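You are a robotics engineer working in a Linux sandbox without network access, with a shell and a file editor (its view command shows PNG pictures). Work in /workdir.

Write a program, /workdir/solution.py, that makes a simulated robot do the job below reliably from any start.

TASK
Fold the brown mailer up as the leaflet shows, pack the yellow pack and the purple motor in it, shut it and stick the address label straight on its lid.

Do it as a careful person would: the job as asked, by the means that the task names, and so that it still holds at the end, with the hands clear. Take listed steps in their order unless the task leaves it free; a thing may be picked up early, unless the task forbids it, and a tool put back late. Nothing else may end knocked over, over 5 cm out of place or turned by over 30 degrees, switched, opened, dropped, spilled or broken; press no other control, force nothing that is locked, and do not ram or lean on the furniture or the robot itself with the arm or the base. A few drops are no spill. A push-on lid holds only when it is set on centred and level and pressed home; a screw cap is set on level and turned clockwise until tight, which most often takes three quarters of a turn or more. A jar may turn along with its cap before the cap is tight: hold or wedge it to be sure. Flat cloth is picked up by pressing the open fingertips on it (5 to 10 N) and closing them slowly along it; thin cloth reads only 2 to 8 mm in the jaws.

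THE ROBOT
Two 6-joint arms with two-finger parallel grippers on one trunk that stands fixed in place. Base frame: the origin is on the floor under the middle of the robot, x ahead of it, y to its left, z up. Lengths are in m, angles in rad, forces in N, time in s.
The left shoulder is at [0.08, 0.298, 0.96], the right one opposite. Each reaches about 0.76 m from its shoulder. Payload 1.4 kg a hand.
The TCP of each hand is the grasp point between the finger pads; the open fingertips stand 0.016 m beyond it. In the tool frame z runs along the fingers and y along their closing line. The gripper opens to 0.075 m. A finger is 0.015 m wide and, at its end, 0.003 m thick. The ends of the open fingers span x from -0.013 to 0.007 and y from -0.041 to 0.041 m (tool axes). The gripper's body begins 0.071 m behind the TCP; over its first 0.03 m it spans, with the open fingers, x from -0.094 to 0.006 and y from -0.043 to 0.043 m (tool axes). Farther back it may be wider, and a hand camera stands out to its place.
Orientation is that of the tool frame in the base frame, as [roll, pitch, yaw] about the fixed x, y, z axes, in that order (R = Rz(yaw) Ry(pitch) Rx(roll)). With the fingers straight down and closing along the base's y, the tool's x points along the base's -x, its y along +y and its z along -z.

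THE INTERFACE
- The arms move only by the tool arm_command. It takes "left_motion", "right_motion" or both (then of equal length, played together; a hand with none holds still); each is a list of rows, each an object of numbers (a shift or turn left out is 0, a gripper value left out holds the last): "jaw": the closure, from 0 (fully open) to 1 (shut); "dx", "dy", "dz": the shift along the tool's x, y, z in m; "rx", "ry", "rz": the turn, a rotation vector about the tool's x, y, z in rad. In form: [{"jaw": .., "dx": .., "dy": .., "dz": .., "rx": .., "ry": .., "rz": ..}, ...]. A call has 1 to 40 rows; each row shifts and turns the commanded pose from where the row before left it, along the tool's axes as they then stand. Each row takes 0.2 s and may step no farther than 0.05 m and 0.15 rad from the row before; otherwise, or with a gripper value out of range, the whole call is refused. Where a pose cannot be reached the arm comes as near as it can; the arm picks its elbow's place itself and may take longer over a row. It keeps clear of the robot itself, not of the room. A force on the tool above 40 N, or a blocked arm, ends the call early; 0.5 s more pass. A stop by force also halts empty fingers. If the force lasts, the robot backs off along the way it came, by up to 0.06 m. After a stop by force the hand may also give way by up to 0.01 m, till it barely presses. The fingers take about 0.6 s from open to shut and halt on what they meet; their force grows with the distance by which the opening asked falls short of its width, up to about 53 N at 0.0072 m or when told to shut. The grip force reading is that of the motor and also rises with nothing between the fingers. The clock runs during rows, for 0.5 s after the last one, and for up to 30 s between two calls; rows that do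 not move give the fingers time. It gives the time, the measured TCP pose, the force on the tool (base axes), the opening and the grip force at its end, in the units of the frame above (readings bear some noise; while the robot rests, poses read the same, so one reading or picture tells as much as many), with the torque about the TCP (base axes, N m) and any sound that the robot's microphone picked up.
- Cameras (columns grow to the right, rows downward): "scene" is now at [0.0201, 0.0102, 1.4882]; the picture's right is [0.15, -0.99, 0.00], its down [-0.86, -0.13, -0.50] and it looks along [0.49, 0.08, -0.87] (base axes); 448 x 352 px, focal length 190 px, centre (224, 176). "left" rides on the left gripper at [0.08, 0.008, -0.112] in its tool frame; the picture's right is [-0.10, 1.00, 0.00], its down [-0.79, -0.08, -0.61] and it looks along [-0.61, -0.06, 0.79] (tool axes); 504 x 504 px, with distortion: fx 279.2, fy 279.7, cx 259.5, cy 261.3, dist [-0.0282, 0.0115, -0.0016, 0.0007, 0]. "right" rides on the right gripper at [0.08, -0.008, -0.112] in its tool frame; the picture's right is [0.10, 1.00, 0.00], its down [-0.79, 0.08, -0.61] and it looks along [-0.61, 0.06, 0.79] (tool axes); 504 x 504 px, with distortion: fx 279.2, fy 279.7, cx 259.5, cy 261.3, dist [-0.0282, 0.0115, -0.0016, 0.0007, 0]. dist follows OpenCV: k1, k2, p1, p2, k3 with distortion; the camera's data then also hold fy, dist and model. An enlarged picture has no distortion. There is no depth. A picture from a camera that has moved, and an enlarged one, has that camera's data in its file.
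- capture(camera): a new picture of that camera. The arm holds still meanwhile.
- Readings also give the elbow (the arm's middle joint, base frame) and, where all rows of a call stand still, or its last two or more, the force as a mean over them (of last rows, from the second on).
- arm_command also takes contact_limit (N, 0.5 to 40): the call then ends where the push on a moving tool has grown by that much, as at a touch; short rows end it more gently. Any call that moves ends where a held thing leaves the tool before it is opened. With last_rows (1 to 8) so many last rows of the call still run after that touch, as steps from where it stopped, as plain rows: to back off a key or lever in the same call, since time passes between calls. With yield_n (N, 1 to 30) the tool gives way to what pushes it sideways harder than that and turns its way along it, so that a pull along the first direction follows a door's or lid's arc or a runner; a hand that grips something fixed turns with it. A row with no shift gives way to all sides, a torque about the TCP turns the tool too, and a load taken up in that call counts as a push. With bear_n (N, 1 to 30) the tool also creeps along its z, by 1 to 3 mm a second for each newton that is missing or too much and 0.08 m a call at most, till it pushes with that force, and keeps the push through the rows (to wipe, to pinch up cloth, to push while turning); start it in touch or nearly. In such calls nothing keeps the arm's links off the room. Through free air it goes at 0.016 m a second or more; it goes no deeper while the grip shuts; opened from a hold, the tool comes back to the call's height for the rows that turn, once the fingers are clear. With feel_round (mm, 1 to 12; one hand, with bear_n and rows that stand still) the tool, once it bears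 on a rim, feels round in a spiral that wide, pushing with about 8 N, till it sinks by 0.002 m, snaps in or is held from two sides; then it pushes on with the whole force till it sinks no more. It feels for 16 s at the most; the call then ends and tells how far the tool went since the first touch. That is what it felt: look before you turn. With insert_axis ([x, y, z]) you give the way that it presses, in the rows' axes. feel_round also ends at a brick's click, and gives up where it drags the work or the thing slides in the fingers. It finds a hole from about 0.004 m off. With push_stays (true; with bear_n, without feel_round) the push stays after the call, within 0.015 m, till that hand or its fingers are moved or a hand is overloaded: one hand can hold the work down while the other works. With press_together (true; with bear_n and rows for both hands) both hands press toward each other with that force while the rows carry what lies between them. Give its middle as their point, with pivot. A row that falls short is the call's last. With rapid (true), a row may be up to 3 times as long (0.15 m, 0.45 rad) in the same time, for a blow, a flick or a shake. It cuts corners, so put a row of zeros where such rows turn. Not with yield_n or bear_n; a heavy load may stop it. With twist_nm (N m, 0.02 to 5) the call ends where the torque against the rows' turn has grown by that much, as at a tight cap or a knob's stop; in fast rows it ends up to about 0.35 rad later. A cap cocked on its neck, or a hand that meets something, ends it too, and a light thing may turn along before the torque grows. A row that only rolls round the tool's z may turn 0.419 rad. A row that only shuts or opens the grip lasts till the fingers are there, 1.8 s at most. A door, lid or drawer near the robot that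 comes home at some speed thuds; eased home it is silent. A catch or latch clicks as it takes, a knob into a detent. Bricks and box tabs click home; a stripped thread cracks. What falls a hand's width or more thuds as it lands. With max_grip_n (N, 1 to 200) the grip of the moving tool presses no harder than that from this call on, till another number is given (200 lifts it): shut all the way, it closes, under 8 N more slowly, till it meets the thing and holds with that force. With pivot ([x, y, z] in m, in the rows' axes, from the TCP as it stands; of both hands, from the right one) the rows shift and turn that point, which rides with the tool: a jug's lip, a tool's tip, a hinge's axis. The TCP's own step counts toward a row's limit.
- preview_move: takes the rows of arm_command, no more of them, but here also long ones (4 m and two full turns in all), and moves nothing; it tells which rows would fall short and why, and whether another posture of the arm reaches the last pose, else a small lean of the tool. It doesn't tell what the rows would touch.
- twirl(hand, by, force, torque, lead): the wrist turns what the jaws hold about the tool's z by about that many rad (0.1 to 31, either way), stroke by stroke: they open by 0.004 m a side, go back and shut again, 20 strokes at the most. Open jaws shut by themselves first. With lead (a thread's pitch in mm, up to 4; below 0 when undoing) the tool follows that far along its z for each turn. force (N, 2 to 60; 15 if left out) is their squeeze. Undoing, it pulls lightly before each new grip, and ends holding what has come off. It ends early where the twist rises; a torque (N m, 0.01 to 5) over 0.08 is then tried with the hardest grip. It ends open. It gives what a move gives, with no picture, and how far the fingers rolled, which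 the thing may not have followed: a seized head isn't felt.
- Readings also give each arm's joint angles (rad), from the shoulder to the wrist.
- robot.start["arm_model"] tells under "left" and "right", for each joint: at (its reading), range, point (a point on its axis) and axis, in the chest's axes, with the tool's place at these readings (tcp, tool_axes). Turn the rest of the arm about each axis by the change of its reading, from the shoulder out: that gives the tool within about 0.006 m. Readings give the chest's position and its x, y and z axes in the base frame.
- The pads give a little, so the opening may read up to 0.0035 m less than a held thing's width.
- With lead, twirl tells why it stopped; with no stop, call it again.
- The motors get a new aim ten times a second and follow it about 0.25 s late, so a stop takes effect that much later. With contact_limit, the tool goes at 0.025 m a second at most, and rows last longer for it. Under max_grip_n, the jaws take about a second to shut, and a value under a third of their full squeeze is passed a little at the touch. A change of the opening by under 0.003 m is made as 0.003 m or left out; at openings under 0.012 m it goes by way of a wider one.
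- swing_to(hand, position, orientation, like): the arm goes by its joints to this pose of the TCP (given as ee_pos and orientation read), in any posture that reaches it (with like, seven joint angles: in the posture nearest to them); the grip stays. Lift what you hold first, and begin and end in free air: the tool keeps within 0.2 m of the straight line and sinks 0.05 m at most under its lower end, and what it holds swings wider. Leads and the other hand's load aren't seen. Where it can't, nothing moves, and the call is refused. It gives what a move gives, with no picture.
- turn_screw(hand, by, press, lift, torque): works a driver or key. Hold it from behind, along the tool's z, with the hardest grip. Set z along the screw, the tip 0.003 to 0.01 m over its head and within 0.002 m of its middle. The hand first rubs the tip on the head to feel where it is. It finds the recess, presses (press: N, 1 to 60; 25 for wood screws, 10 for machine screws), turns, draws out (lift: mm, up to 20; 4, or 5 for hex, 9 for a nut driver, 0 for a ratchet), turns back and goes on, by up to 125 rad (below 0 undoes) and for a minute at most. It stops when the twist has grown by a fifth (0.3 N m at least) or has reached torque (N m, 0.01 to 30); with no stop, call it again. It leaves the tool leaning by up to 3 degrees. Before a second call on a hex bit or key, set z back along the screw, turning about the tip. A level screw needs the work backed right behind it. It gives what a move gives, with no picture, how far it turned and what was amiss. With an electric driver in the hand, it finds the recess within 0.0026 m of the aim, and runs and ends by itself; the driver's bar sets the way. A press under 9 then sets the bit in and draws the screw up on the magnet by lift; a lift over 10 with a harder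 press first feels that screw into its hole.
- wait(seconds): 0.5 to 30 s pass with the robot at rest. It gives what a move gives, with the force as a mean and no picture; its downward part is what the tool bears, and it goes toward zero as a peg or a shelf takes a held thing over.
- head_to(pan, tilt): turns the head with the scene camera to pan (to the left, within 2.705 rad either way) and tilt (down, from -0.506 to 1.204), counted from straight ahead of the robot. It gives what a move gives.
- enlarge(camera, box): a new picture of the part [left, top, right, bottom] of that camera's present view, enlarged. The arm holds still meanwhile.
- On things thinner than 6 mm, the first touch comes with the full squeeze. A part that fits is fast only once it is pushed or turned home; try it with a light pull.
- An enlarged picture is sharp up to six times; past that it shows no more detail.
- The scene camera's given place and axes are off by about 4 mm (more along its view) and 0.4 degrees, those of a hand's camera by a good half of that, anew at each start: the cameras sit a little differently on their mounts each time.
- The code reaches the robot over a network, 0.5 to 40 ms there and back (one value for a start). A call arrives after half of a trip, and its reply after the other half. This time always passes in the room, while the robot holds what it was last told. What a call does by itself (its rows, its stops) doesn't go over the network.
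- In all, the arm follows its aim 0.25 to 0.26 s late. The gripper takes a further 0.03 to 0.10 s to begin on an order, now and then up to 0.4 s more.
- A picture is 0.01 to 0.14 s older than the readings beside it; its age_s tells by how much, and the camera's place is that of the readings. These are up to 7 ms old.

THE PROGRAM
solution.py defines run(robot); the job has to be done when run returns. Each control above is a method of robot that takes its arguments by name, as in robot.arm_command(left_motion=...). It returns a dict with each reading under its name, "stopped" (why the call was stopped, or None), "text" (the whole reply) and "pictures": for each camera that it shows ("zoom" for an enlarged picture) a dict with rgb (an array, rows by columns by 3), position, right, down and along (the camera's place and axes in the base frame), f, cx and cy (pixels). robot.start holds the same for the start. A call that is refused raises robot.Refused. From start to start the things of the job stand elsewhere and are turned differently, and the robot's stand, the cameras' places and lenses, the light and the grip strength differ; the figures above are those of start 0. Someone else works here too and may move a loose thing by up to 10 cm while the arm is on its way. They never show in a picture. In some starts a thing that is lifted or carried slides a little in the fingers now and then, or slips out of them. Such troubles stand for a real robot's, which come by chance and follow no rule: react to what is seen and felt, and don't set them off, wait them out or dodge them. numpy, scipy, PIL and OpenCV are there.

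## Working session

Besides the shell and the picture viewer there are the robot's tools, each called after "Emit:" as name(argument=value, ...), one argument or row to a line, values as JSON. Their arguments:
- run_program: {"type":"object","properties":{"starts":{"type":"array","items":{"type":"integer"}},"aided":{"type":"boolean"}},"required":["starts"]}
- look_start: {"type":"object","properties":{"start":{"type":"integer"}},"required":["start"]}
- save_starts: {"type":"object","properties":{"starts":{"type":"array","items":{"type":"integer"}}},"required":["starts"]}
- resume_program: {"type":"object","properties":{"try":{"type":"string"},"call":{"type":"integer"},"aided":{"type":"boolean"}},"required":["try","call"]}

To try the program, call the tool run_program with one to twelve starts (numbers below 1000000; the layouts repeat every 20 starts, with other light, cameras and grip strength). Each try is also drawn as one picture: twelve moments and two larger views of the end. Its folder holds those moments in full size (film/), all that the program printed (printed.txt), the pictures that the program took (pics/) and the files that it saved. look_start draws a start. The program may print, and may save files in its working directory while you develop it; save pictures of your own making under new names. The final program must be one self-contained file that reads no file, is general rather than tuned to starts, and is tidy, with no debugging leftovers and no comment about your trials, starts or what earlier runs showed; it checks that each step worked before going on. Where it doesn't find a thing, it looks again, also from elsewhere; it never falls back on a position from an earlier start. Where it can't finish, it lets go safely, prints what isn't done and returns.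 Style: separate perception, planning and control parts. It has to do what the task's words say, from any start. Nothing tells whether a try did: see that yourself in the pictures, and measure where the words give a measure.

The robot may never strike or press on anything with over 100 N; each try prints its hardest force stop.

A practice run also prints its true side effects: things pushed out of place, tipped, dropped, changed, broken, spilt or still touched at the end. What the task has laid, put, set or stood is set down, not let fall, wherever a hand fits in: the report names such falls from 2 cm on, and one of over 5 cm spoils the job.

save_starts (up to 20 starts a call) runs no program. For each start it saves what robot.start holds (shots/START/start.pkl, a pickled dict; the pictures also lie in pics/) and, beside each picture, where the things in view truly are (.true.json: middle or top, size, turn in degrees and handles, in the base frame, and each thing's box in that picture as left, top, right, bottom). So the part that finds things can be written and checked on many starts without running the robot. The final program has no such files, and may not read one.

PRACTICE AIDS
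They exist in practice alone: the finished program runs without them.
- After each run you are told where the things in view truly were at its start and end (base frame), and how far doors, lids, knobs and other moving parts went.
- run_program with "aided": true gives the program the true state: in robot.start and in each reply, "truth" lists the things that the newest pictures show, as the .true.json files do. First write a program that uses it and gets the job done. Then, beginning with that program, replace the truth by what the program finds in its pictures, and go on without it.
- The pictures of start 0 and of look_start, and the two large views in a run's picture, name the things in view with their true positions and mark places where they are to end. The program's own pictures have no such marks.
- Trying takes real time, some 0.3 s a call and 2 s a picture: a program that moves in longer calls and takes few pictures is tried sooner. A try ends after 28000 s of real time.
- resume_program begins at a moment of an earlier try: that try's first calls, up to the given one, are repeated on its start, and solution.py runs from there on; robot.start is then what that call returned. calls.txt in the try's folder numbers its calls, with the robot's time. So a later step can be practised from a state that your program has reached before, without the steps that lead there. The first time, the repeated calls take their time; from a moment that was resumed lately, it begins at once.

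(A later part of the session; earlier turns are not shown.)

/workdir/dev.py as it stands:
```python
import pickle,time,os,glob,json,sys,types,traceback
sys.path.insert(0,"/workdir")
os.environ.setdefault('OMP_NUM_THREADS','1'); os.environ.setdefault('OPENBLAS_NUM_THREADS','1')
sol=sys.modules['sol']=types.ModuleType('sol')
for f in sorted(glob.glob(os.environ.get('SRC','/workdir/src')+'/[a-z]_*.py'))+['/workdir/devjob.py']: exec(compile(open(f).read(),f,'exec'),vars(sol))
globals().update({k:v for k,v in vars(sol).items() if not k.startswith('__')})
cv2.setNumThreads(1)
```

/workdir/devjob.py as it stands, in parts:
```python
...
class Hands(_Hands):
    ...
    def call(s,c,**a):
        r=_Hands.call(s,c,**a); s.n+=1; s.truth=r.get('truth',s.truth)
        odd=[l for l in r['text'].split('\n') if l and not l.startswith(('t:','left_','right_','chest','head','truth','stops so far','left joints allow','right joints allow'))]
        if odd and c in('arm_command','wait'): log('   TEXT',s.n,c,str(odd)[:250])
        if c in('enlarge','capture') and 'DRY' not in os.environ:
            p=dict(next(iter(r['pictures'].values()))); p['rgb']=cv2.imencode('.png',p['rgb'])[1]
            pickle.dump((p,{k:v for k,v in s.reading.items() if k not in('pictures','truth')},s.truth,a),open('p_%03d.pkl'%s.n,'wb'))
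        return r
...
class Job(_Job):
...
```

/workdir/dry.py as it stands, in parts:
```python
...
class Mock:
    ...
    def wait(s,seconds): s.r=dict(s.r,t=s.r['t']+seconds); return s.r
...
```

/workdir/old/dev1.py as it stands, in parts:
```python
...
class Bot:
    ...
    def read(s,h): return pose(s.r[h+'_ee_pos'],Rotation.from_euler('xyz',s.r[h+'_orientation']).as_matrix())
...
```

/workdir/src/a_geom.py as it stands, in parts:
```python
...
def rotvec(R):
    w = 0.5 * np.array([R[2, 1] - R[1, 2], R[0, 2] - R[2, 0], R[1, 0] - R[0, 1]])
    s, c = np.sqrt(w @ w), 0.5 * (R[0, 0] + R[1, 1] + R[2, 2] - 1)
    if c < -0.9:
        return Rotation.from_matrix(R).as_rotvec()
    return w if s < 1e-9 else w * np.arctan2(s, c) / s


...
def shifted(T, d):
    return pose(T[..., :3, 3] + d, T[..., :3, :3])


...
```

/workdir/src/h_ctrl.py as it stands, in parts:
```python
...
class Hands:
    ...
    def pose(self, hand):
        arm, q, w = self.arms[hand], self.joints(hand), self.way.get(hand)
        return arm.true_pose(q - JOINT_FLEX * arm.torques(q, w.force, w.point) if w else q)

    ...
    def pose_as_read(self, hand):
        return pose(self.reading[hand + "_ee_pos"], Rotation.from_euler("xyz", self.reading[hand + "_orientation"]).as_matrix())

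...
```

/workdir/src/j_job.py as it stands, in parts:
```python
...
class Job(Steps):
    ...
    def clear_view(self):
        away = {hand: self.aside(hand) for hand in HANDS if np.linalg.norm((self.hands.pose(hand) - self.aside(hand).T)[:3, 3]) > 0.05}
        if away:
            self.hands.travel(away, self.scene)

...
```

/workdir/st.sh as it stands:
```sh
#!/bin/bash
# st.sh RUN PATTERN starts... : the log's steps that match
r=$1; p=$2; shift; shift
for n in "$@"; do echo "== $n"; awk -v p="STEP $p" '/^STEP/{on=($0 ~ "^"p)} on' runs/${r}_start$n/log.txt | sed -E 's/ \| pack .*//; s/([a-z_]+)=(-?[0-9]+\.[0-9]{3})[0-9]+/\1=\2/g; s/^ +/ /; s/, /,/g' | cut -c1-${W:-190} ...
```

```bash
cd /workdir && W=230 ./st.sh 073 'begin' 4 9 | head -40; sed -n 1,17p src/e_clear.py; sed -n '/def room_to_trunk/,/^$/p' src/e_clear.py; tail -n 3 /tmp/d9.txt /tmp/d16.txt | cut -c1-100
```

```text
== 4
STEP begin try 0 call 88 t=130
 plan raise the front wall left scoop_u=0.035 scoop_flip=0.311 u=-0.041 flip=0.413 slant=48 skew=18.5 hold_u=0.055 hold_v=0.108 hold_heading=173 hold_tilt=44.5 room 0 cost 48 6s 
 2 c91 l o24 e[-1,-1,-2] F[-1,0,-1] r o60 e[-2,-3,-1] F[-4,-2,18] | 410 193 -90.0
 4 c92 l o24 e[3,-2,-4] F[-4,-1,3] r o60 e[-5,0,-1] F[-1,-1,16] | 410 193 -90.0
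 10 c93 l o24 e[-1,-2,-2] F[-5,0,0] r o60 e[-5,0,-1] F[1,-1,15] | 410 192 -91.0 tip=32 front=7 back=29
 TEXT 94 arm_command ["left hand out of reach,approached as far as the arm can: row 10 (row 10: the arm would meet the robot's body; short by 0.008 m and 0.07 rad)"]
 TROUBLE Trouble a pose is out of reach
 TEXT 103 arm_command ['right hand out of reach,approached as far as the arm can: row 14 (row 14: joint 4 at its end (1 is at the shoulder); short by 0.033 m and 0.087 rad)']
 TROUBLE Trouble a pose is out of reach
 look p110 365 173 -92.8 tip=25(!6) front=4(!0) back=39(!6) tuck=-6 feL=45(!-0) beL=15(!0) outerL=18(!0) topL=-14(!-0) innerL=-12(!-0) wingL=56(!0) feR=6 beR=5 outerR=17 innerR=6 wingR=20 ERR [-34.  -3.   1.]
STEP begin try 1 call 111 t=172
 plan raise the front wall right scoop_u=0.07 scoop_flip=-0.591 u=0.059 flip=-0.167 slant=40.6 skew=28.6 hold_u=-0.014 hold_v=0.108 hold_heading=7.36 hold_tilt=44 room 0 cost 99 6s 
 TEXT 112 arm_command ["right hand out of reach,approached as far as the arm can: row 17 (row 17: the arm would meet the robot's body; short by 0.005 m and 0.017 rad)"]
 TROUBLE Trouble a pose is out of reach
 look p122 368 173 -92.8 tip=24(!6) front=4(!0) back=37(!6) tuck=-6 feL=45(!-0) beL=14(!0) outerL=17(!0) topL=-12(!-0) innerL=-11(!-0) wingL=55(!0) feR=6 beR=5 outerR=17 innerR=5 wingR=19 ERR [-31.  -3.   1.]
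STEP begin try 2 call 123 t=200
 plan raise the front wall left scoop_u=0.034 scoop_flip=0.202 u=-0.042 flip=0.91 slant=47.4 skew=19.1 hold_u=0.042 hold_v=0.097 hold_heading=184 hold_tilt=45.3 room 0 cost 96 7s 
 route left None 0.9s
 route left None 0.8s
 plan turn the blank right edge=6.91 pivot_u=-0.065 pivot_v=0.008 swing=0.229 follow=0.405 heading=157 tilt=28.9 roll=18.3 hold_heading=-3.7 hold_tilt=18.2 room 8 cost 42 10s 
 1 c126 r o0 e[0,-1,0] F[-1,-1,1] l o0 e[0,-2,1] F[0,0,1] | 409 184 -93.0 tip=6 back=6
 2 c127 r o0 e[-9,-12,-12] F[-1,-4,1] l o0 e[12,-1,-17] F[-1,-1,1] | 409 184 -93.0 back=6
 10 c128 r o0 e[-1,-2,-4] F[0,0,-1] l o0 e[-2,-1,-2] F[-1,1,-1] | 409 184 -93.0 tip=5 back=6
 11 c129 r o0 e[0,-2,-5] F[1,1,0] l o0 e[-2,-1,-3] F[0,-1,-1] | 409 184 -93.0 tip=5 back=6
 look p131 370 173 -92.8 tip=23(!5) front=4(!0) back=36(!6) tuck=-6 feL=45(!-0) beL=15(!0) outerL=16(!0) topL=-12(!-0) innerL=-11(!-0) wingL=54(!0) feR=5 beR=5 outerR=17 innerR=6 wingR=19 ERR [-29.  -3.   1.]
STEP begin try 3 call 132 t=232
STOP ('begin',()) t=232 cpu=61
== 9
STEP begin try 0 call 88 t=131
 plan raise the front wall right scoop_u=0.050 scoop_flip=-0.422 u=0.061 flip=-0.869 slant=48 skew=33.5 hold_u=-0.051 hold_v=0.102 hold_heading=11.2 hold_tilt=40.3 room 0 cost 50 8s 
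 2 c91 r o24 e[-1,-1,-4] F[1,0,2] l o60 e[-1,4,3] F[-3,1,18] | 414 135 -89.0
 4 c92 r o24 e[4,0,-4] F[-7,-3,5] l o60 e[-2,3,2] F[-3,2,19] | 414 135 -89.0
 10 c93 r o24 e[-1,-3,-2] F[-5,-1,2] l o60 e[-2,3,2] F[1,0,18] | 415 134 -89.0 tip=31 front=7 back=26 lid=6
 15 c94 r o50 e[-1,-2,0] F[-2,-2,1] l o60 e[-1,4,2] F[-2,0,18] | 414 133 -89.0 back=4
 17 c96 r o0 e[-1,-1,-3] F[0,0,-1] l o60 e[-1,4,2] F[-4,0,18] | 414 133 -89.0 back=4
 20 c98 r o0 e[18,0,4] F[-2,-1,0] l o60 e[0,4,2] F[-4,-1,17] | 415 134 -89.0 back=4
 24 c99 r o0 e[-1,1,-2] F[1,0,-1] l o60 e[0,-4,4] F[-2,0,0] | 415 134 -89.0
 28 c101 r o0 e[-5,-11,-11] F[-1,-1,0] l o60 e[0,-3,3] F[-1,-1,0] | 415 134 -89.0 back=4
 31 c102 r o50 e[1,1,1] F[0,1,-1] l o60 e[0,-3,3] F[-1,-1,1] | 415 134 -89.0


# ======================================================================================
# Planning: room for the arms
# ======================================================================================
TIP = np.array([0, 0, 0.016])
FULL_OPENING, FINGER_END, FINGER_LENGTH, FINGER_SPREAD, FINGER_WEDGE = 0.075, 0.003, 0.087, 0.8, 0.30
# Balls that cover the wrist and the forearm: how far along the link from the knuckle, how far off it, radius.
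WRIST_BALLS = np.array([(0.076, -0.004, 0.032), (0.069, 0.077, 0.03), (0.04, 0.045, 0.028)])
FOREARM_BALLS = np.array([(-0.005, 0, 0.046), (0.04, 0.012, 0.037), (0.088, 0.028, 0.052), (0.14, 0.03, 0.046),
                          (0.19, 0.02, 0.048), (0.243, 0.019, 0.072)])
BALL_RADIUS = np.r_[WRIST_BALLS[:, 2], FOREARM_BALLS[:, 2]]
TRUNK_FRONT, TRUNK_TOP = 0.17, 0.865
BEHIND_BOARD = 0.05        # the leaflet stands this far behind the board
PLENTY, WANTED_ROOM = 0.03, 0.02


    def room_to_trunk(self):
        away = lambda P: np.hypot(np.maximum(P[..., 0] - TRUNK_FRONT, 0), np.maximum(P[..., 2] - TRUNK_TOP, 0))
        return np.minimum(away(self.points).min(-1), (away(self.balls) - BALL_RADIUS)[:, :5].min(-1))

==> /tmp/d9.txt <==

==> /tmp/d16.txt <==
  look 512 145 -90.0 pack 624 355 -179 motor 509 501 -86 feeder 494 -146 -90
STEP begin try 3 call 18 t=39
STOP
```

```bash
cd /workdir && sed -n '/^STATE\|^FOLDS/,/^def block/p' src/d_see.py | head -100
```

```text
FOLDS = list(HINGES)[1:]


def edge_samples(gap=0.008):
    """Points along the panels' edges: their panel, place and outward way, and whether the card is cut or creased there."""
    found = []
    for k, name in enumerate(HINGES):
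        outline = OUTLINES[name]
        for a, b in zip(outline, np.roll(outline, -1, 0)):
            count, out = int(np.linalg.norm(b - a) / gap), unit([b[1] - a[1], a[0] - b[0]])
            for p in a + np.outer((np.arange(count) + 0.5) / max(count, 1), b - a):
                cut = all(beyond(OUTLINES[other], p) > 0.001 for other in HINGES if other != name)
                found.append((k, [*p, 0], [*out * np.sign(out @ (p - outline.mean(0))), 0], cut))
    return map(np.array, zip(*found))


EDGE_PANEL, EDGE_POINT, EDGE_OUT, EDGE_CUT = edge_samples()
PANEL_CORNERS = {name: np.c_[outline, np.zeros(len(outline))] for name, outline in OUTLINES.items()}


class Outline:
    """How a view would show the mailer, for a stack of poses and of fold angles."""

    def __init__(self, view, box, angles):
        self.view, poses = view, {"base": box}
        for name, angle in zip(FOLDS, angles.T):
            poses[name] = poses[HINGES[name][0]] @ fold(name, angle)
        self.poses = list(poses.values())

    def _carried(self, shift):
        P = EDGE_POINT + shift
        return np.concatenate([apply(T, P[EDGE_PANEL == k]) for k, T in enumerate(self.poses)], 1)

    def trace(self):
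        """Of each edge point: its pixel, the outward way there, half the width of the card's rim, and whether it shows."""
        view, P = self.view, self._carried(0)
        self.middle = view.pixels(P)
        along, out, up = (view.pixels(self._carried(shift * CARD / 2)) - self.middle for shift in (np.cross(Z, EDGE_OUT), EDGE_OUT, Z))
        across = along[..., ::-1] * (1, -1) / (np.linalg.norm(along, axis=-1, keepdims=True) + 1e-9)
        self.out = across * np.sign(dot(across, out))[..., None]
        self.length, self.shown = np.linalg.norm(along, axis=-1) * 0.016 / CARD, view.shows(self.middle)
        near = np.zeros(P.shape[:2])
        for k, (name, T) in enumerate(zip(HINGES, self.poses)):
            into = inv(T)
            eye, Q = apply(into, view.T[:3, 3])[:, None], apply(into, P)
            near[:, EDGE_PANEL == k] = np.sign(eye[..., 2])
            behind = np.nonzero((Q[..., 2] * np.sign(eye[..., 2]) < -0.001) & self.shown)
            eye, Q = eye[behind[0], 0], Q[behind]
            self.shown[behind] = beyond(OUTLINES[name], Q + (eye - Q) * Q[:, 2:] / (Q - eye)[:, 2:]) > 0.001
        self.face = near * dot(up, self.out)
        return self

    def evidence(self, offset=0.0):
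        """How much the picture looks like the card's edge at an offset from each point: against the board, and at all."""
        def fall(image, at, span):
            ends = [sample(image, self.middle + (offset + at + step)[..., None] * self.out) for step in (-span, span)]
            return ends[0] - ends[1], np.minimum(ends[0], -ends[1])

        view, rim = self.view, np.abs(self.face)
        on_board = np.clip(2 * fall(view.card, rim, 3)[1], 0, 1) * np.maximum(fall(view.card, rim, 1.2)[0], 0) / 2
        down, up = fall(view.light, self.face, 1.2)[0], -fall(view.light, rim, 1.2)[0]
        step = np.maximum(np.maximum(down, 0) + np.maximum(up, 0) - 0.04, 0)
        return on_board * self.shown, step / (step + 0.2) * self.shown

    def covered(self):
        """For each candidate: the card that it covers, less the board, and how well its panels part light from shade."""
        view, found = self.view, []
        corners = [apply(T, PANEL_CORNERS[name]) for name, T in zip(HINGES, self.poses)]
        depth = np.array([np.linalg.norm(P.mean(1) - view.T[:3, 3], axis=1) for P in corners]).T
        card, light = (cv2.resize(image, None, fx=0.5, fy=0.5, interpolation=cv2.INTER_AREA) for image in (view.card, view.light))
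        on_card = np.flatnonzero(card > 0.5)
        light = light.take(on_card) - light.take(on_card).mean()
        for polygons, order in zip(zip(*[view.pixels(P) / 2 - 0.25 for P in corners]), np.argsort(-depth)):
            drawn = paint(card.shape, [polygons[k] for k in order])
            panel = drawn.take(on_card)
            found.append(cv2.mean(card, drawn)[0] * cv2.countNonZero(drawn) + 0.5 * (np.bincount(panel, light) ** 2 / (np.bincount(panel) + 20)).sum())
        return 4 * np.array(found)

    def score(self):
        """Adds the edges that each candidate meets; those that fall on one another count as one."""
        on_board, at_all = self.trace().evidence()
        weight, crowd = self.length * self.shown * np.where(EDGE_CUT, 1, 0.3), []
        for cells, w in zip(np.int32(np.clip(self.middle, 0, self.view.size - 1) / 2), weight):
            image = np.zeros(self.view.size // 2, np.float32)
            np.add.at(image, tuple(cells.T), w.astype(np.float32))
            crowd.append(cv2.GaussianBlur(image, (7, 7), 1.5)[tuple(cells.T)] * 1.8)
        return self.covered() + 4 * dot(weight / np.maximum(crowd, 1), 0.5 * on_board + at_all - 0.35 * EDGE_CUT)


def fit_edges(view, placed, spread, reaches):
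    """Values, each about as small as its spread, at which the edges of the placed mailer meet those in the picture.

    Also gives how far, in pixels, each edge point that shows against the board is left off."""
    x, steps = np.zeros(len(spread)), np.vstack([0 * spread, np.diag(spread * 1e-3)])
    for reach in reaches:
        outline, offsets = Outline(view, *placed(x[None])).trace(), np.arange(-reach, reach + 0.1, 0.5)[:, None]
        on_board, at_all = outline.evidence(offsets)
        strength = on_board + 0.5 * at_all * EDGE_CUT * (reach < 6)
        peak = np.clip((strength * np.exp(-0.7 * (offsets / reach) ** 2)).argmax(0), 1, len(offsets) - 2)
        every = np.arange(len(peak))
```

```bash
cd /workdir && for n in 0 1 3 5 6 7 8 10 11 13; do W=230 ./st.sh 073 'begin' $n | grep -E "^==|plan raise|^ (4|10|15) c|TROUBLE" | sed -E 's/plan raise the front wall//; s/scoop_flip.*hold_u/hold_u/; s/hold_heading.*room/room/' | head -9 | cut -c1-150; done
```

```text
== 0
  right scoop_u=0.035 hold_u=0.028 hold_v=0.106 room 11 cost 13 8s 
 4 c92 r o24 e[1,0,-3] F[-6,-4,4] l o60 e[-2,0,-3] F[2,0,16] | 441 88 -72.0
 TROUBLE Trouble a pose is out of reach
  right scoop_u=0.027 hold_u=0.022 hold_v=0.086 room 10 cost 16 6s 
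 TROUBLE Trouble stopped in row 8 (left hand): the force on the tool passed its limit at 43 N (the readings are from after the stop); the commanded po
  left scoop_u=-0.044 hold_u=0.059 hold_v=0.095 room 9 cost 14 7s 
 4 c121 l o23 e[-8,2,-5] F[-10,-4,15] r o60 e[-1,-2,-2] F[1,0,16] | 436 94 -71.0
 10 c122 l o24 e[-9,2,-19] F[-7,-2,1] r o60 e[-1,-2,-2] F[2,1,16] | 436 96 -71.0 tip=26 front=8 back=26
== 1
  left scoop_u=-0.065 hold_u=0.042 hold_v=0.097 room 12 cost 11 7s 
 4 c64 l o24 e[2,0,-1] F[-3,-3,6] r o60 e[-2,-2,-3] F[1,0,15] | 517 -60 -90.0
 10 c65 l o24 e[29,-4,3] F[-1,2,1] r o60 e[-2,-2,-3] F[1,0,17] | 516 -59 -90.0
 TROUBLE Trouble the edge slipped off the finger
  right scoop_u=0.042 hold_u=-0.004 hold_v=0.108 room 6 cost 13 7s 
 4 c79 r o23 e[-4,-2,-7] F[-6,-1,3] l o60 e[-5,0,-4] F[3,-1,16] | 516 -59 -90.0
 10 c80 r o24 e[15,4,-4] F[-3,-2,-1] l o60 e[-6,0,-4] F[1,-2,15] | 517 -59 -90.0 tip=36 front=6 back=35
 TROUBLE Trouble the edge slipped off the finger
== 3
  left scoop_u=-0.062 hold_u=0.002 hold_v=0.097 room 16 cost 4 7s 
 4 c64 l o25 e[2,0,-1] F[-7,2,5] r o60 e[-2,-1,-2] F[2,1,17] | 466 -10 -90.0
 10 c65 l o24 e[23,-7,-2] F[-2,1,0] r o60 e[-3,0,-2] F[1,-2,17] | 466 -10 -90.0 back=4
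 TROUBLE Trouble the edge slipped off the finger
  right scoop_u=0.050 hold_u=0.007 hold_v=0.081 room 6 cost 16 8s 
 4 c81 r o23 e[5,2,-4] F[-6,-1,4] l o60 e[-3,-1,-2] F[2,0,16] | 466 -10 -90.0
 10 c82 r o24 e[12,1,-5] F[-3,-1,0] l o60 e[-2,0,-1] F[4,0,16] | 467 -10 -90.0 tip=37 front=8 back=37 outerL=5 outerR=4
 15 c83 r o50 e[-2,-1,0] F[-1,0,0] l o60 e[-1,2,-2] F[-1,0,16] | 466 -10 -90.0 tip=12 back=12
== 5
  left scoop_u=-0.023 hold_u=0.040 hold_v=0.107 room 1 cost 29 7s 
 4 c64 l o24 e[2,4,-1] F[-4,3,6] r o60 e[-5,0,-4] F[-2,0,14] | 479 5 -107.0
 10 c65 l o24 e[-2,5,-3] F[-5,3,1] r o60 e[-5,0,-3] F[2,0,14] | 480 5 -107.0 tip=31 front=7 back=29
 15 c66 l o50 e[1,1,1] F[-1,1,1] r o60 e[-3,-3,-4] F[-1,1,16] | 480 5 -107.0 tip=8 back=7
== 6
  left scoop_u=-0.029 hold_u=0.049 hold_v=0.108 room 11 cost 9 7s 
 4 c64 l o24 e[1,-2,-1] F[-8,1,7] r o60 e[-4,-3,-3] F[-2,-1,16] | 515 9 -90.0
 10 c65 l o24 e[27,-4,2] F[0,1,0] r o60 e[-4,-3,-3] F[-1,-1,17] | 514 10 -90.0
 TROUBLE Trouble the edge slipped off the finger
  left scoop_u=-0.032 hold_u=0.039 hold_v=0.105 room 12 cost 9 7s 
 4 c78 l o24 e[1,-2,-1] F[-6,1,2] r o60 e[-2,-2,-2] F[0,0,17] | 515 10 -90.0
 10 c79 l o24 e[1,-2,-1] F[-4,0,1] r o60 e[-2,-2,-2] F[-1,0,17] | 515 10 -90.0 tip=33 front=7 back=32
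 15 c80 l o50 e[0,0,0] F[2,0,-1] r o60 e[-2,-5,-2] F[-2,0,17] | 515 10 -90.0 tip=10 back=10
== 7
  left scoop_u=-0.043 hold_u=0.055 hold_v=0.092 room 8 cost 19 8s 
 4 c64 l o24 e[2,-1,-1] F[-7,0,5] r o60 e[-2,-1,0] F[-1,-2,16] | 519 70 -90.0
 10 c65 l o24 e[1,-1,-2] F[-4,0,2] r o60 e[-2,-1,0] F[1,1,16] | 518 71 -90.0 tip=33 front=7 back=32
 15 c66 l o51 e[0,0,-1] F[-1,2,2] r o60 e[-1,-2,0] F[0,0,16] | 519 71 -90.0 tip=9 back=9
== 8
  left scoop_u=-0.060 hold_u=-0.016 hold_v=0.107 room 16 cost 4 6s 
 4 c64 l o25 e[0,0,0] F[-6,0,7] r o60 e[-5,-2,-3] F[-2,-1,15] | 464 28 -89.0
 10 c65 l o25 e[-3,1,-4] F[-6,0,2] r o60 e[-5,-1,-3] F[1,0,16] | 465 29 -89.0 tip=30 front=7 back=29
 15 c66 l o50 e[-2,4,-1] F[-2,0,1] r o60 e[-4,-3,-3] F[-4,-1,17] | 465 29 -89.0 tip=8 back=8
 TROUBLE Trouble stopped in row 7 (left hand): the force on the tool passed its limit at 40 N (the readings are from after the stop); the commanded po
  left scoop_u=-0.051 hold_u=-0.016 hold_v=0.103 room 16 cost 3 7s 
 4 c83 l o24 e[-1,-1,-2] F[-6,-1,4] r o60 e[-4,-1,-2] F[0,0,17] | 479 25 -92.0 tip=37 front=33 back=36
 10 c84 l o24 e[28,-10,0] F[-1,0,0] r o60 e[-4,-2,-2] F[0,-1,17] | 479 25 -92.0 tip=37 front=33 back=36
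== 10
  left scoop_u=0.030 hold_u=0.030 hold_v=0.102 room 17 cost 7 5s 
 4 c92 l o24 e[1,-2,-6] F[-3,4,2] r o60 e[-2,-2,-1] F[-2,-1,17] | 503 58 -151.0
 10 c93 l o24 e[21,-24,6] F[-2,0,0] r o60 e[-2,-2,-1] F[-1,-1,16] | 503 58 -151.0
 TROUBLE Trouble the edge slipped off the finger
  left scoop_u=0.025 hold_u=0.016 hold_v=0.094 room 16 cost 8 5s 
 4 c106 l o24 e[1,-2,-6] F[-2,2,2] r o60 e[-2,0,0] F[-2,-1,18] | 503 58 -151.0
 10 c107 l o24 e[22,-22,4] F[-3,1,0] r o60 e[-2,0,0] F[-1,0,17] | 503 59 -151.0
 TROUBLE Trouble the edge slipped off the finger
== 11
  right scoop_u=0.043 hold_u=-0.015 hold_v=0.088 room 9 cost 19 7s 
 4 c64 r o25 e[2,0,-2] F[-6,-1,6] l o60 e[-3,0,-4] F[2,0,15] | 513 45 -84.0
 10 c65 r o24 e[0,0,-1] F[-6,-2,2] l o60 e[-2,1,-4] F[3,0,16] | 513 45 -84.0 tip=33 front=7 back=33
 15 c66 r o50 e[-1,-2,0] F[-1,0,1] l o60 e[-3,2,-4] F[-2,0,15] | 514 45 -84.0 tip=8 back=8
== 13
  right scoop_u=0.07 hold_u=-0.027 hold_v=0.098 room 16 cost 10 7s 
 4 c64 r o24 e[2,1,-1] F[-6,0,5] l o60 e[-1,3,-3] F[-1,0,16] | 466 140 -90.0
 10 c65 r o24 e[28,-1,0] F[-1,0,0] l o60 e[-2,2,-4] F[0,0,17] | 466 140 -90.0 tip=5 back=4
 TROUBLE Trouble the edge slipped off the finger
  right scoop_u=0.07 hold_u=-0.037 hold_v=0.101 room 0 cost 47 8s 
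 4 c80 r o24 e[-1,-1,-7] F[-7,-2,1] l o60 e[-4,5,-3] F[0,0,16] | 466 140 -90.0 tip=5 back=5
 10 c81 r o24 e[21,1,0] F[-3,-2,-1] l o60 e[-4,5,-3] F[1,0,18] | 467 140 -90.0 tip=37 front=5 back=37
 TROUBLE Trouble the edge slipped off the finger
```

```bash
cd /workdir && pkill -f dry.py; cp solution.py sol_dev.py; grep -h "commanded po" runs/073_start{0,8}/calls.txt runs/073_start*/printed.txt | head -2 | cut -c1-500; cat > solution.py <<'EOF'
exec(open('/workdir/dev.py').read())
def run(robot):
    j=Job(robot); h=j.hands; j.clear_view()
    def show(tag,r=None):
        o=[]
        for a in HANDS:
            E=inv(h.commanded[a])@h.pose_as_read(a); o.append('%s d%s r%s F%s'%(a[0],((h.pose_as_read(a)-h.commanded[a])[:3,3]*1e3).round(1),(rotvec(E[:3,:3])*1e3).round(),np.round(h.reading[a+'_wrist_force'])))
        print(tag,'t=%.1f'%h.reading['t'],*o)
        if r: print('    ',[l for l in r['text'].split('\n') if l and not l.startswith(('t:','left_','right_','chest','head','truth','left joints','right joints'))])
    def rows(a,ds):
        out=[]
        for d in ds:
            T=shifted(h.commanded[a],np.array(d,float)); s=inv(h.commanded[a])@T; h.commanded[a]=T
            out.append(dict(zip(('dx','dy','dz'),s[:3,3].tolist())))
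        return out
    def sync(a):
        T=h.commanded[a]
        r=h.call('swing_to',hand=a,position=T[:3,3].tolist(),orientation=Rotation.from_matrix(T[:3,:3]).as_euler('xyz').tolist(),like=list(h.reading[a+'_joint angles']))
        show('swing '+a,r)
    h.go('left',Way(pose([0.3,0.35,0.96],DOWN)))
    show('start'); sync('left')
    r=h.call('arm_command',left_motion=rows('left',[(0.03,0,0)]*10+[(-0.03,0,0)]*10)); show('out and back in one',r); sync('left')
    r=h.call('arm_command',left_motion=rows('left',[(0.03,0,0)]*10)); show('out',r)
    r=h.call('arm_command',left_motion=rows('left',[(-0.03,0,0)]*10)); show('back',r); sync('left')
    h.go('right',Way(pose([0.3,-0.45,0.78],DOWN)))
    r=h.call('arm_command',right_motion=rows('right',[(0,0,-0.005)]*8)); show('press',r)
    r=h.call('arm_command',left_motion=rows('left',[(0.03,0,0)]*10+[(-0.03,0,0)]*10),right_motion=rows('right',[(0,0,0)]*20)); show('out and back, two',r); sync('left')
    h.go('left',Way(pose([0.27,0.56,0.79],DOWN)))
    r=h.call('arm_command',left_motion=rows('left',[(0,0,-0.005)]*36),right_motion=rows('right',[(0,0,0)]*36)); show('force stop',r)
    h.wait(1); show('waited')
    r=h.call('arm_command',left_motion=rows('left',[(0,0,0.02)]*3),right_motion=rows('right',[(0,0,0.02)]*3)); show('up',r)
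EOF
```

```text
(no output)
```

Emit:
run_program(
  starts=[3],
  aided=true,
)

```text
start 3: the program ran to its end; ended at 36 s after 16 calls; force stops 0; side effects: none; picture: runs/074_start3/film.png
truly, at the start (base frame, m): brown mailer middle [0.415, -0.01, 0.75], turned -90.0 degrees; yellow pack middle [0.58, 0.354, 0.762], turned -41.0 degrees; brown mailer inside top [0.419, -0.01, 0.752], turned -90.0 degrees; purple motor middle [0.569, 0.187, 0.767], turned 68.0 degrees; address label middle [0.418, -0.325, 0.824], turned -90.0 degrees; brown mailer left inner wall middle [0.415, 0.177, 0.75], turned to -0.0 degrees (shut 90.0, open 0.0); brown mailer left wall top middle [0.415, 0.142, 0.75], turned to -0.0 degrees (shut 90.0, open 0.0); brown mailer right front ear middle [0.332, -0.113, 0.75], turned to -0.0 degrees (shut 90.0, open 0.0); brown mailer left front ear middle [0.332, 0.093, 0.75], turned to -0.0 degrees (shut 90.0, open 0.0); brown mailer left outer wall middle [0.415, 0.106, 0.75], turned to -0.0 degrees (shut 90.0, open 0.0); brown mailer right wall top middle [0.415, -0.162, 0.75], turned to -0.0 degrees (shut 90.0, open 0.0); brown mailer right outer wall middle [0.415, -0.126, 0.75], turned to 0.0 degrees (shut 90.0, open 0.0); brown mailer right inner wall middle [0.415, -0.197, 0.75], turned to -0.0 degrees (shut 90.0, open 0.0); brown mailer front wall middle [0.331, -0.01, 0.75], turned to 0.0 degrees (shut 90.0, open 0.0); brown mailer left back ear middle [0.498, 0.093, 0.75], turned to 0.0 degrees (shut 90.0, open 0.0); brown mailer right back ear middle [0.498, -0.113, 0.75], turned to 0.0 degrees (shut 90.0, open 0.0)
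truly, at the end (base frame, m): brown mailer middle [0.415, -0.01, 0.75], turned -90.0 degrees; yellow pack middle [0.58, 0.354, 0.762], turned -41.0 degrees; brown mailer inside top [0.419, -0.01, 0.752], turned -90.0 degrees; purple motor middle [0.569, 0.187, 0.767], turned 68.0 degrees; address label middle [0.418, -0.325, 0.824], turned -90.0 degrees; label feeder middle [0.461, -0.325, 0.786], turned -90.0 degrees; brown mailer right inner wall middle [0.415, -0.197, 0.75], turned to -0.0 degrees (shut 90.0, open 0.0); brown mailer right wall top middle [0.415, -0.162, 0.75], turned to -0.0 degrees (shut 90.0, open 0.0); brown mailer right front ear middle [0.332, -0.113, 0.75], turned to -0.0 degrees (shut 90.0, open 0.0); brown mailer right outer wall middle [0.415, -0.126, 0.75], turned to 0.0 degrees (shut 90.0, open 0.0); brown mailer right back ear middle [0.498, -0.113, 0.75], turned to 0.0 degrees (shut 90.0, open 0.0); brown mailer left inner wall middle [0.415, 0.177, 0.75], turned to -0.0 degrees (shut 90.0, open 0.0); teal platter middle [0.59, -0.76, 0.814], turned -90.0 degrees; model lighthouse middle [0.59, -0.76, 0.866], turned -90.0 degrees; brown mailer left wall top middle [0.415, 0.142, 0.75], turned to -0.0 degrees (shut 90.0, open 0.0); brown mailer front wall middle [0.331, -0.01, 0.75], turned to 0.0 degrees (shut 90.0, open 0.0)
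truly, parts that move: brown mailer left inner wall turns from 90 (shut) to 0 (open) degrees: -0 at the start, -0 to -0 on the way, -0 at the end; brown mailer left wall top turns from 90 (shut) to 0 (open) degrees: -0 at the start, -0 to -0 on the way, -0 at the end; brown mailer right front ear turns from 90 (shut) to 0 (open) degrees: -0 at the start, -0 to -0 on the way, -0 at the end; brown mailer left front ear turns from 90 (shut) to 0 (open) degrees: -0 at the start, -0 to -0 on the way, -0 at the end; brown mailer left outer wall turns from 90 (shut) to 0 (open) degrees: -0 at the start, -0 to -0 on the way, -0 at the end; brown mailer right wall top turns from 90 (shut) to 0 (open) degrees: -0 at the start, -0 to -0 on the way, -0 at the end; brown mailer right outer wall turns from 90 (shut) to 0 (open) degrees: 0 at the start, 0 to 0 on the way, 0 at the end; brown mailer right inner wall turns from 90 (shut) to 0 (open) degrees: -0 at the start, -0 to -0 on the way, -0 at the end
start t=5.3 l d[ 2.1 -0.3 -0.2] r[ 5.  4. -4.] F[0. 0. 0.] r d[-1.7  0.1 -3.2] r[-0.  6. -1.] F[ 0. -0.  1.]
swing left t=6.1 l d[ 0.2 -0.5 -0.6] r[ 5.  6. -4.] F[ 1. -0.  0.] r d[-1.6  0.2 -3.2] r[-0.  6. -2.] F[ 0. -0.  1.]
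     []
out and back in one t=7.8 l d[179.5   3.1  -4.8] r[  1. -42.  -4.] F[-3. -1. -1.] r d[-1.7  0.2 -3.2] r[-0.  6. -1.] F[ 1. -0.  1.]
     ['left hand out of reach, approached as far as the arm can: row 6 (row 6: joint 4 at its end (1 is at the shoulder); short by 0.01 m and 0.0 rad)']
swing left t=9.2 l d[ 0.  -1.1 -0.5] r[ 5.  5. -4.] F[ 2. -0.  0.] r d[-1.6  0.2 -3.2] r[-0.  6. -2.] F[ 1. -0.  0.]
     []
out t=10.9 l d[-120.4    2.2   -4.6] r[  2. -44.  -2.] F[-4. -0. -2.] r d[-1.6  0.2 -3.2] r[-0.  6. -2.] F[ 0. -1.  1.]
     ['left hand out of reach, approached as far as the arm can: row 6 (row 6: joint 4 at its end (1 is at the shoulder); short by 0.009 m and 0.0 rad)']
back t=13.4 l d[-129.    -0.1    0.2] r[ 1. -1. -2.] F[ 1. -1. -0.] r d[-1.6  0.2 -3.2] r[-0.  6. -2.] F[ 1. -0. -0.]
     []
swing left t=14.4 l d[-0.2  0.4 -0.2] r[  3. -11.  -4.] F[-2. -0. -1.] r d[-1.7  0.2 -3.2] r[-0.  6. -1.] F[0. 0. 1.]
     []
press t=19.1 l d[ 0.7  0.6 -0.6] r[ 3. -9. -4.] F[ 0. -1. -1.] r d[ 1.2 -1.2 14.8] r[ 5. -5. -2.] F[-2.  2. 13.]
     []
out and back, two t=20.8 l d[179.    0.4  -3.7] r[  2. -44.  -2.] F[-4. -1. -2.] r d[ 1.1 -1.2 14.9] r[ 5. -5. -2.] F[-1.  2. 12.]
     ['left hand out of reach, approached as far as the arm can: row 6 (row 6: joint 4 at its end (1 is at the shoulder); short by 0.011 m and 0.0 rad)']
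swing left t=22.2 l d[ 0.1 -1.8 -0.7] r[5. 4. 1.] F[ 2. -0.  0.] r d[ 1.2 -1.2 14.8] r[ 5. -5. -2.] F[-0.  1. 12.]
     []
force stop t=33.2 l d[-0.5  3.8  2.1] r[-4.  4. -6.] F[-2. -2.  2.] r d[ 1.1 -1.3 14.9] r[ 5. -5. -2.] F[-2.  1. 11.]
     []
waited t=34.8 l d[0.  3.2 2. ] r[-4.  4. -4.] F[-1.  0.  0.] r d[ 1.1 -1.2 14.9] r[ 5. -5. -2.] F[-2.  1. 12.]
up t=35.9 l d[-0.5  0.5 -1.5] r[-4.  4. -2.] F[-1.  1. -0.] r d[-0.5  0.5 -1.2] r[ 2.  1. -4.] F[-0. -0. -1.]
     []
```

```bash
cd /workdir
sed -n '/^STATE/,/^def block/p' src/d_see.py | head -90
```

```text
STATE = ["x", "y", "yaw", "tip"] + FOLDS
SIDE_PARTS = ("outer", "top", "inner")
SIDE_SHAPES = [(0, 0, 0), (25, 0, 5), (45, 10, 10), (48, 35, 20), (51, 52, 62), (70, 60, 70), (90, 70, 108), (90, 90, 90)]


def state_of(scene):
    tip = np.degrees(np.arcsin(-scene.box[2, 1]))
    return np.r_[apply(scene.box, BACK_CREASE)[:2], np.degrees(yaw_of(scene.box)), tip, [scene.angles[name] for name in FOLDS]]


def mailer_at(states, floor):
    x, y, yaw, tip = states.T[:4]
    return pose(vec(x, y, floor), rot(vec(0, 0, rad(yaw))) @ rot(vec(-rad(tip), 0, 0))) @ pose(-BACK_CREASE), states[:, 4:]


def mailer_mask(view, scene, names=HINGES):
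    return paint(view.card.shape, [view.pixels(apply(scene.panel(name), PANEL_CORNERS[name])) for name in names]) > 0


def centred(view, scene, turns):
    """The state of the mailer, turned by the best of these angles, with its middle on that of the card in the picture."""
    def middle(image):
        return view.on_level(np.argwhere(image[::3, ::3])[:, ::-1] * 3, scene.floor)[:, :2].mean(0)

    if (view.card > 0.8).sum() < 1000:
        raise Trouble("the mailer is not in sight")
    states = state_of(scene) + np.outer(turns, np.eye(len(STATE))[2])
    for _ in range(2):
        poses = Outline(view, *mailer_at(states, scene.floor)).poses
        shapes = zip(*[view.pixels(apply(T, PANEL_CORNERS[name])) for name, T in zip(HINGES, poses)])
        states[:, :2] += middle(view.card > 0.8) - np.array([middle(paint(view.card.shape, shape)) for shape in shapes])
    return states[np.argmax(Outline(view, *mailer_at(states, scene.floor)).covered())]


def fit_blank(view, placed, spread, reach):
    """As fit_edges for the flat blank, which has to show well."""
    x, off = fit_edges(view, lambda x: (placed(x), np.zeros((len(x), len(FOLDS)))), spread, np.r_[np.geomspace(reach, 2, 7).round(), 2])
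    if np.isfinite(off).sum() < 45 or np.nanmedian(np.abs(off)) > 0.4:
        raise Trouble("the flat mailer does not show well")
    return x


def follow_mailer(view, scene, doubt):
    """The scene as the picture shows it. The doubt tells, for each part of the state, how far off it may well be."""
    expected, doubt = state_of(scene), np.array([doubt[name] for name in STATE])
    loose = [name for name, d in zip(STATE, doubt) if d > 2]

    def merit(states, score=Outline.score):
        return score(Outline(view, *mailer_at(states, scene.floor))) - 150 * np.log1p(((states - expected) / doubt) ** 2).sum(1)

    def best(state, names, values, score=Outline.score):
        states = np.tile(state, (len(values) + 1, 1))
        states[1:, [STATE.index(name) for name in names]] = np.reshape(values, (len(values), -1))
        return states[np.argmax(merit(states, score))]

    def placed(state, size):
        for k in 2 * (0, 1, 2):
            state = best(state, [STATE[k]], state[k] + np.arange(-7, 8) * size * (0.02, 0.02, 7)[k], Outline.covered)
        return state

    def folded(state):
        if "tip" in loose:
            state = best(state, ("tip", "back"), [(tip, back) for back in range(0, 61, 3) for tip in (0, back)])
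        for name in sorted(set(loose) & set(FOLDS), key=STATE.index):
            if "outer" in name:
                state = best(state, [part + name[-1] for part in SIDE_PARTS], SIDE_SHAPES)
            near = state[STATE.index(name)] + np.arange(-20, 21, 4)
            state = best(state, [name], near if name[:-1] in SIDE_PARTS else np.arange(-20, 125, 3 if name in ("back", "lid") else 5))
        return state

    def refined(state, reaches=(5, 3, 2)):
        spread = np.minimum(doubt, np.r_[0.005, 0.005, 3, 3, [4] * len(FOLDS)])
        return state + fit_edges(view, lambda x: mailer_at(state + x, scene.floor), spread, reaches)[0]

    found = [refined(state) for state in (expected, placed(expected, 0.2), placed(centred(view, scene, np.arange(-40, 41, 10)), 0.2))]
    state = found[np.argmax(merit(np.array(found)))]
    for _ in range(2):
        state = folded(state)
        found += [refined(state), refined(placed(state, 0.15))]
        state = found[-2 + np.argmax(merit(np.array(found[-2:])))]
    box, angles = mailer_at(refined(found[np.argmax(merit(np.array(found)))], (3, 2))[None], scene.floor)
    return scene.but(box[0], **dict(zip(FOLDS, angles[0])))


# ======================================================================================
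# Perception: the board, the goods and the label
# ======================================================================================
def block(low, high):
```

```bash
cd /workdir && for n in 3 5 6 7 8 11 0; do W=230 ./st.sh 073 'crease_back' $n | grep -E "^==|plan fold|^ (1[0-9]) c|TROUBLE|look" | sed -E 's/plan fold the back wall//; s/first_u.*last_heading/last_heading/; s/ r o[0-9]+ e\[[^]]*\] F\[[^]]*,(1[6-9]|2[0-9])\]//; s/ l o7[0-9] e\[[^]]*\] F\[[^]]*\]//' | tail -4 | cut -c1-170; done
```

```text
== 3
  right last_heading=185 last_tilt=40.4 last_roll=-2.37 room 13
 13 c126 r o0 e[-16,-4,-6] F[4,2,10] | 467 -10 -90.0 front=58 back=160 lid=-5 beL=-70 beR=-70
 look p129 467 -3 -90.0 front=66 back=98 beL=-20 beR=-20 
== 5
  right last_heading=204 last_tilt=38 last_roll=-84.1 room 14 c
 13 c91 r o0 e[-10,0,-5] F[3,1,11] | 491 2 -106.0 front=82 back=149 feL=-7 beL=-30 feR=-7 beR=-30
 look p94 494 3 -105.9 front=82 back=89 beL=-14 beR=-13 
== 6
  right last_heading=173 last_tilt=4.52 last_roll=-161 room 12 cos
 13 c105 r o0 e[-14,-3,-8] F[4,1,10] | 518 8 -91.0 front=67 back=156 beR=-55 wingR=6
 look p108 509 8 -91.5 front=64(!67) back=93 beL=-21 beR=-20 
== 7
  right last_heading=168 last_tilt=28 last_roll=-37.3 room 10 
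 13 c91 r o0 e[-17,-4,-10] F[4,1,10] | 527 68 -91.0 front=58 back=160 lid=-6 beR=-70 wingR=6
 look p95 528 64 -91.5 front=68 back=96 beL=-20 beR=-20 wingR=9 
== 8
  right last_heading=204 last_tilt=44.3 last_roll=-135 room 11 
 13 c109 r o0 e[-1,-1,-1] F[3,0,14] | 477 24 -92.0 front=83 back=147 beL=-26 beR=-26
 look p112 483 22 -91.8 front=81 back=89 beL=-12 beR=-12 
  left last_heading=13.1 last_tilt=24.1 last_roll=-121 room 
  left last_heading=7.39 last_tilt=14.5 last_roll=-109 room 14 cost 4
 13 c91 l o0 e[14,11,-12] F[7,1,9] | 518 47 -83.0 front=83 back=144 beL=-18 beR=-18
 look p94 519 40 -82.8 front=82 back=85 beL=-5 beR=-5 
== 0
  left last_heading=-20.6 last_tilt=20.4 last_roll=-76.5 ro
 13 c149 l o0 e[-11,1,-3] F[2,0,10] | 444 98 -70.0 front=81 back=149 beL=-29 beR=-29
 look p152 445 97 -69.7 front=81 back=89 beL=-13 beR=-13 
```

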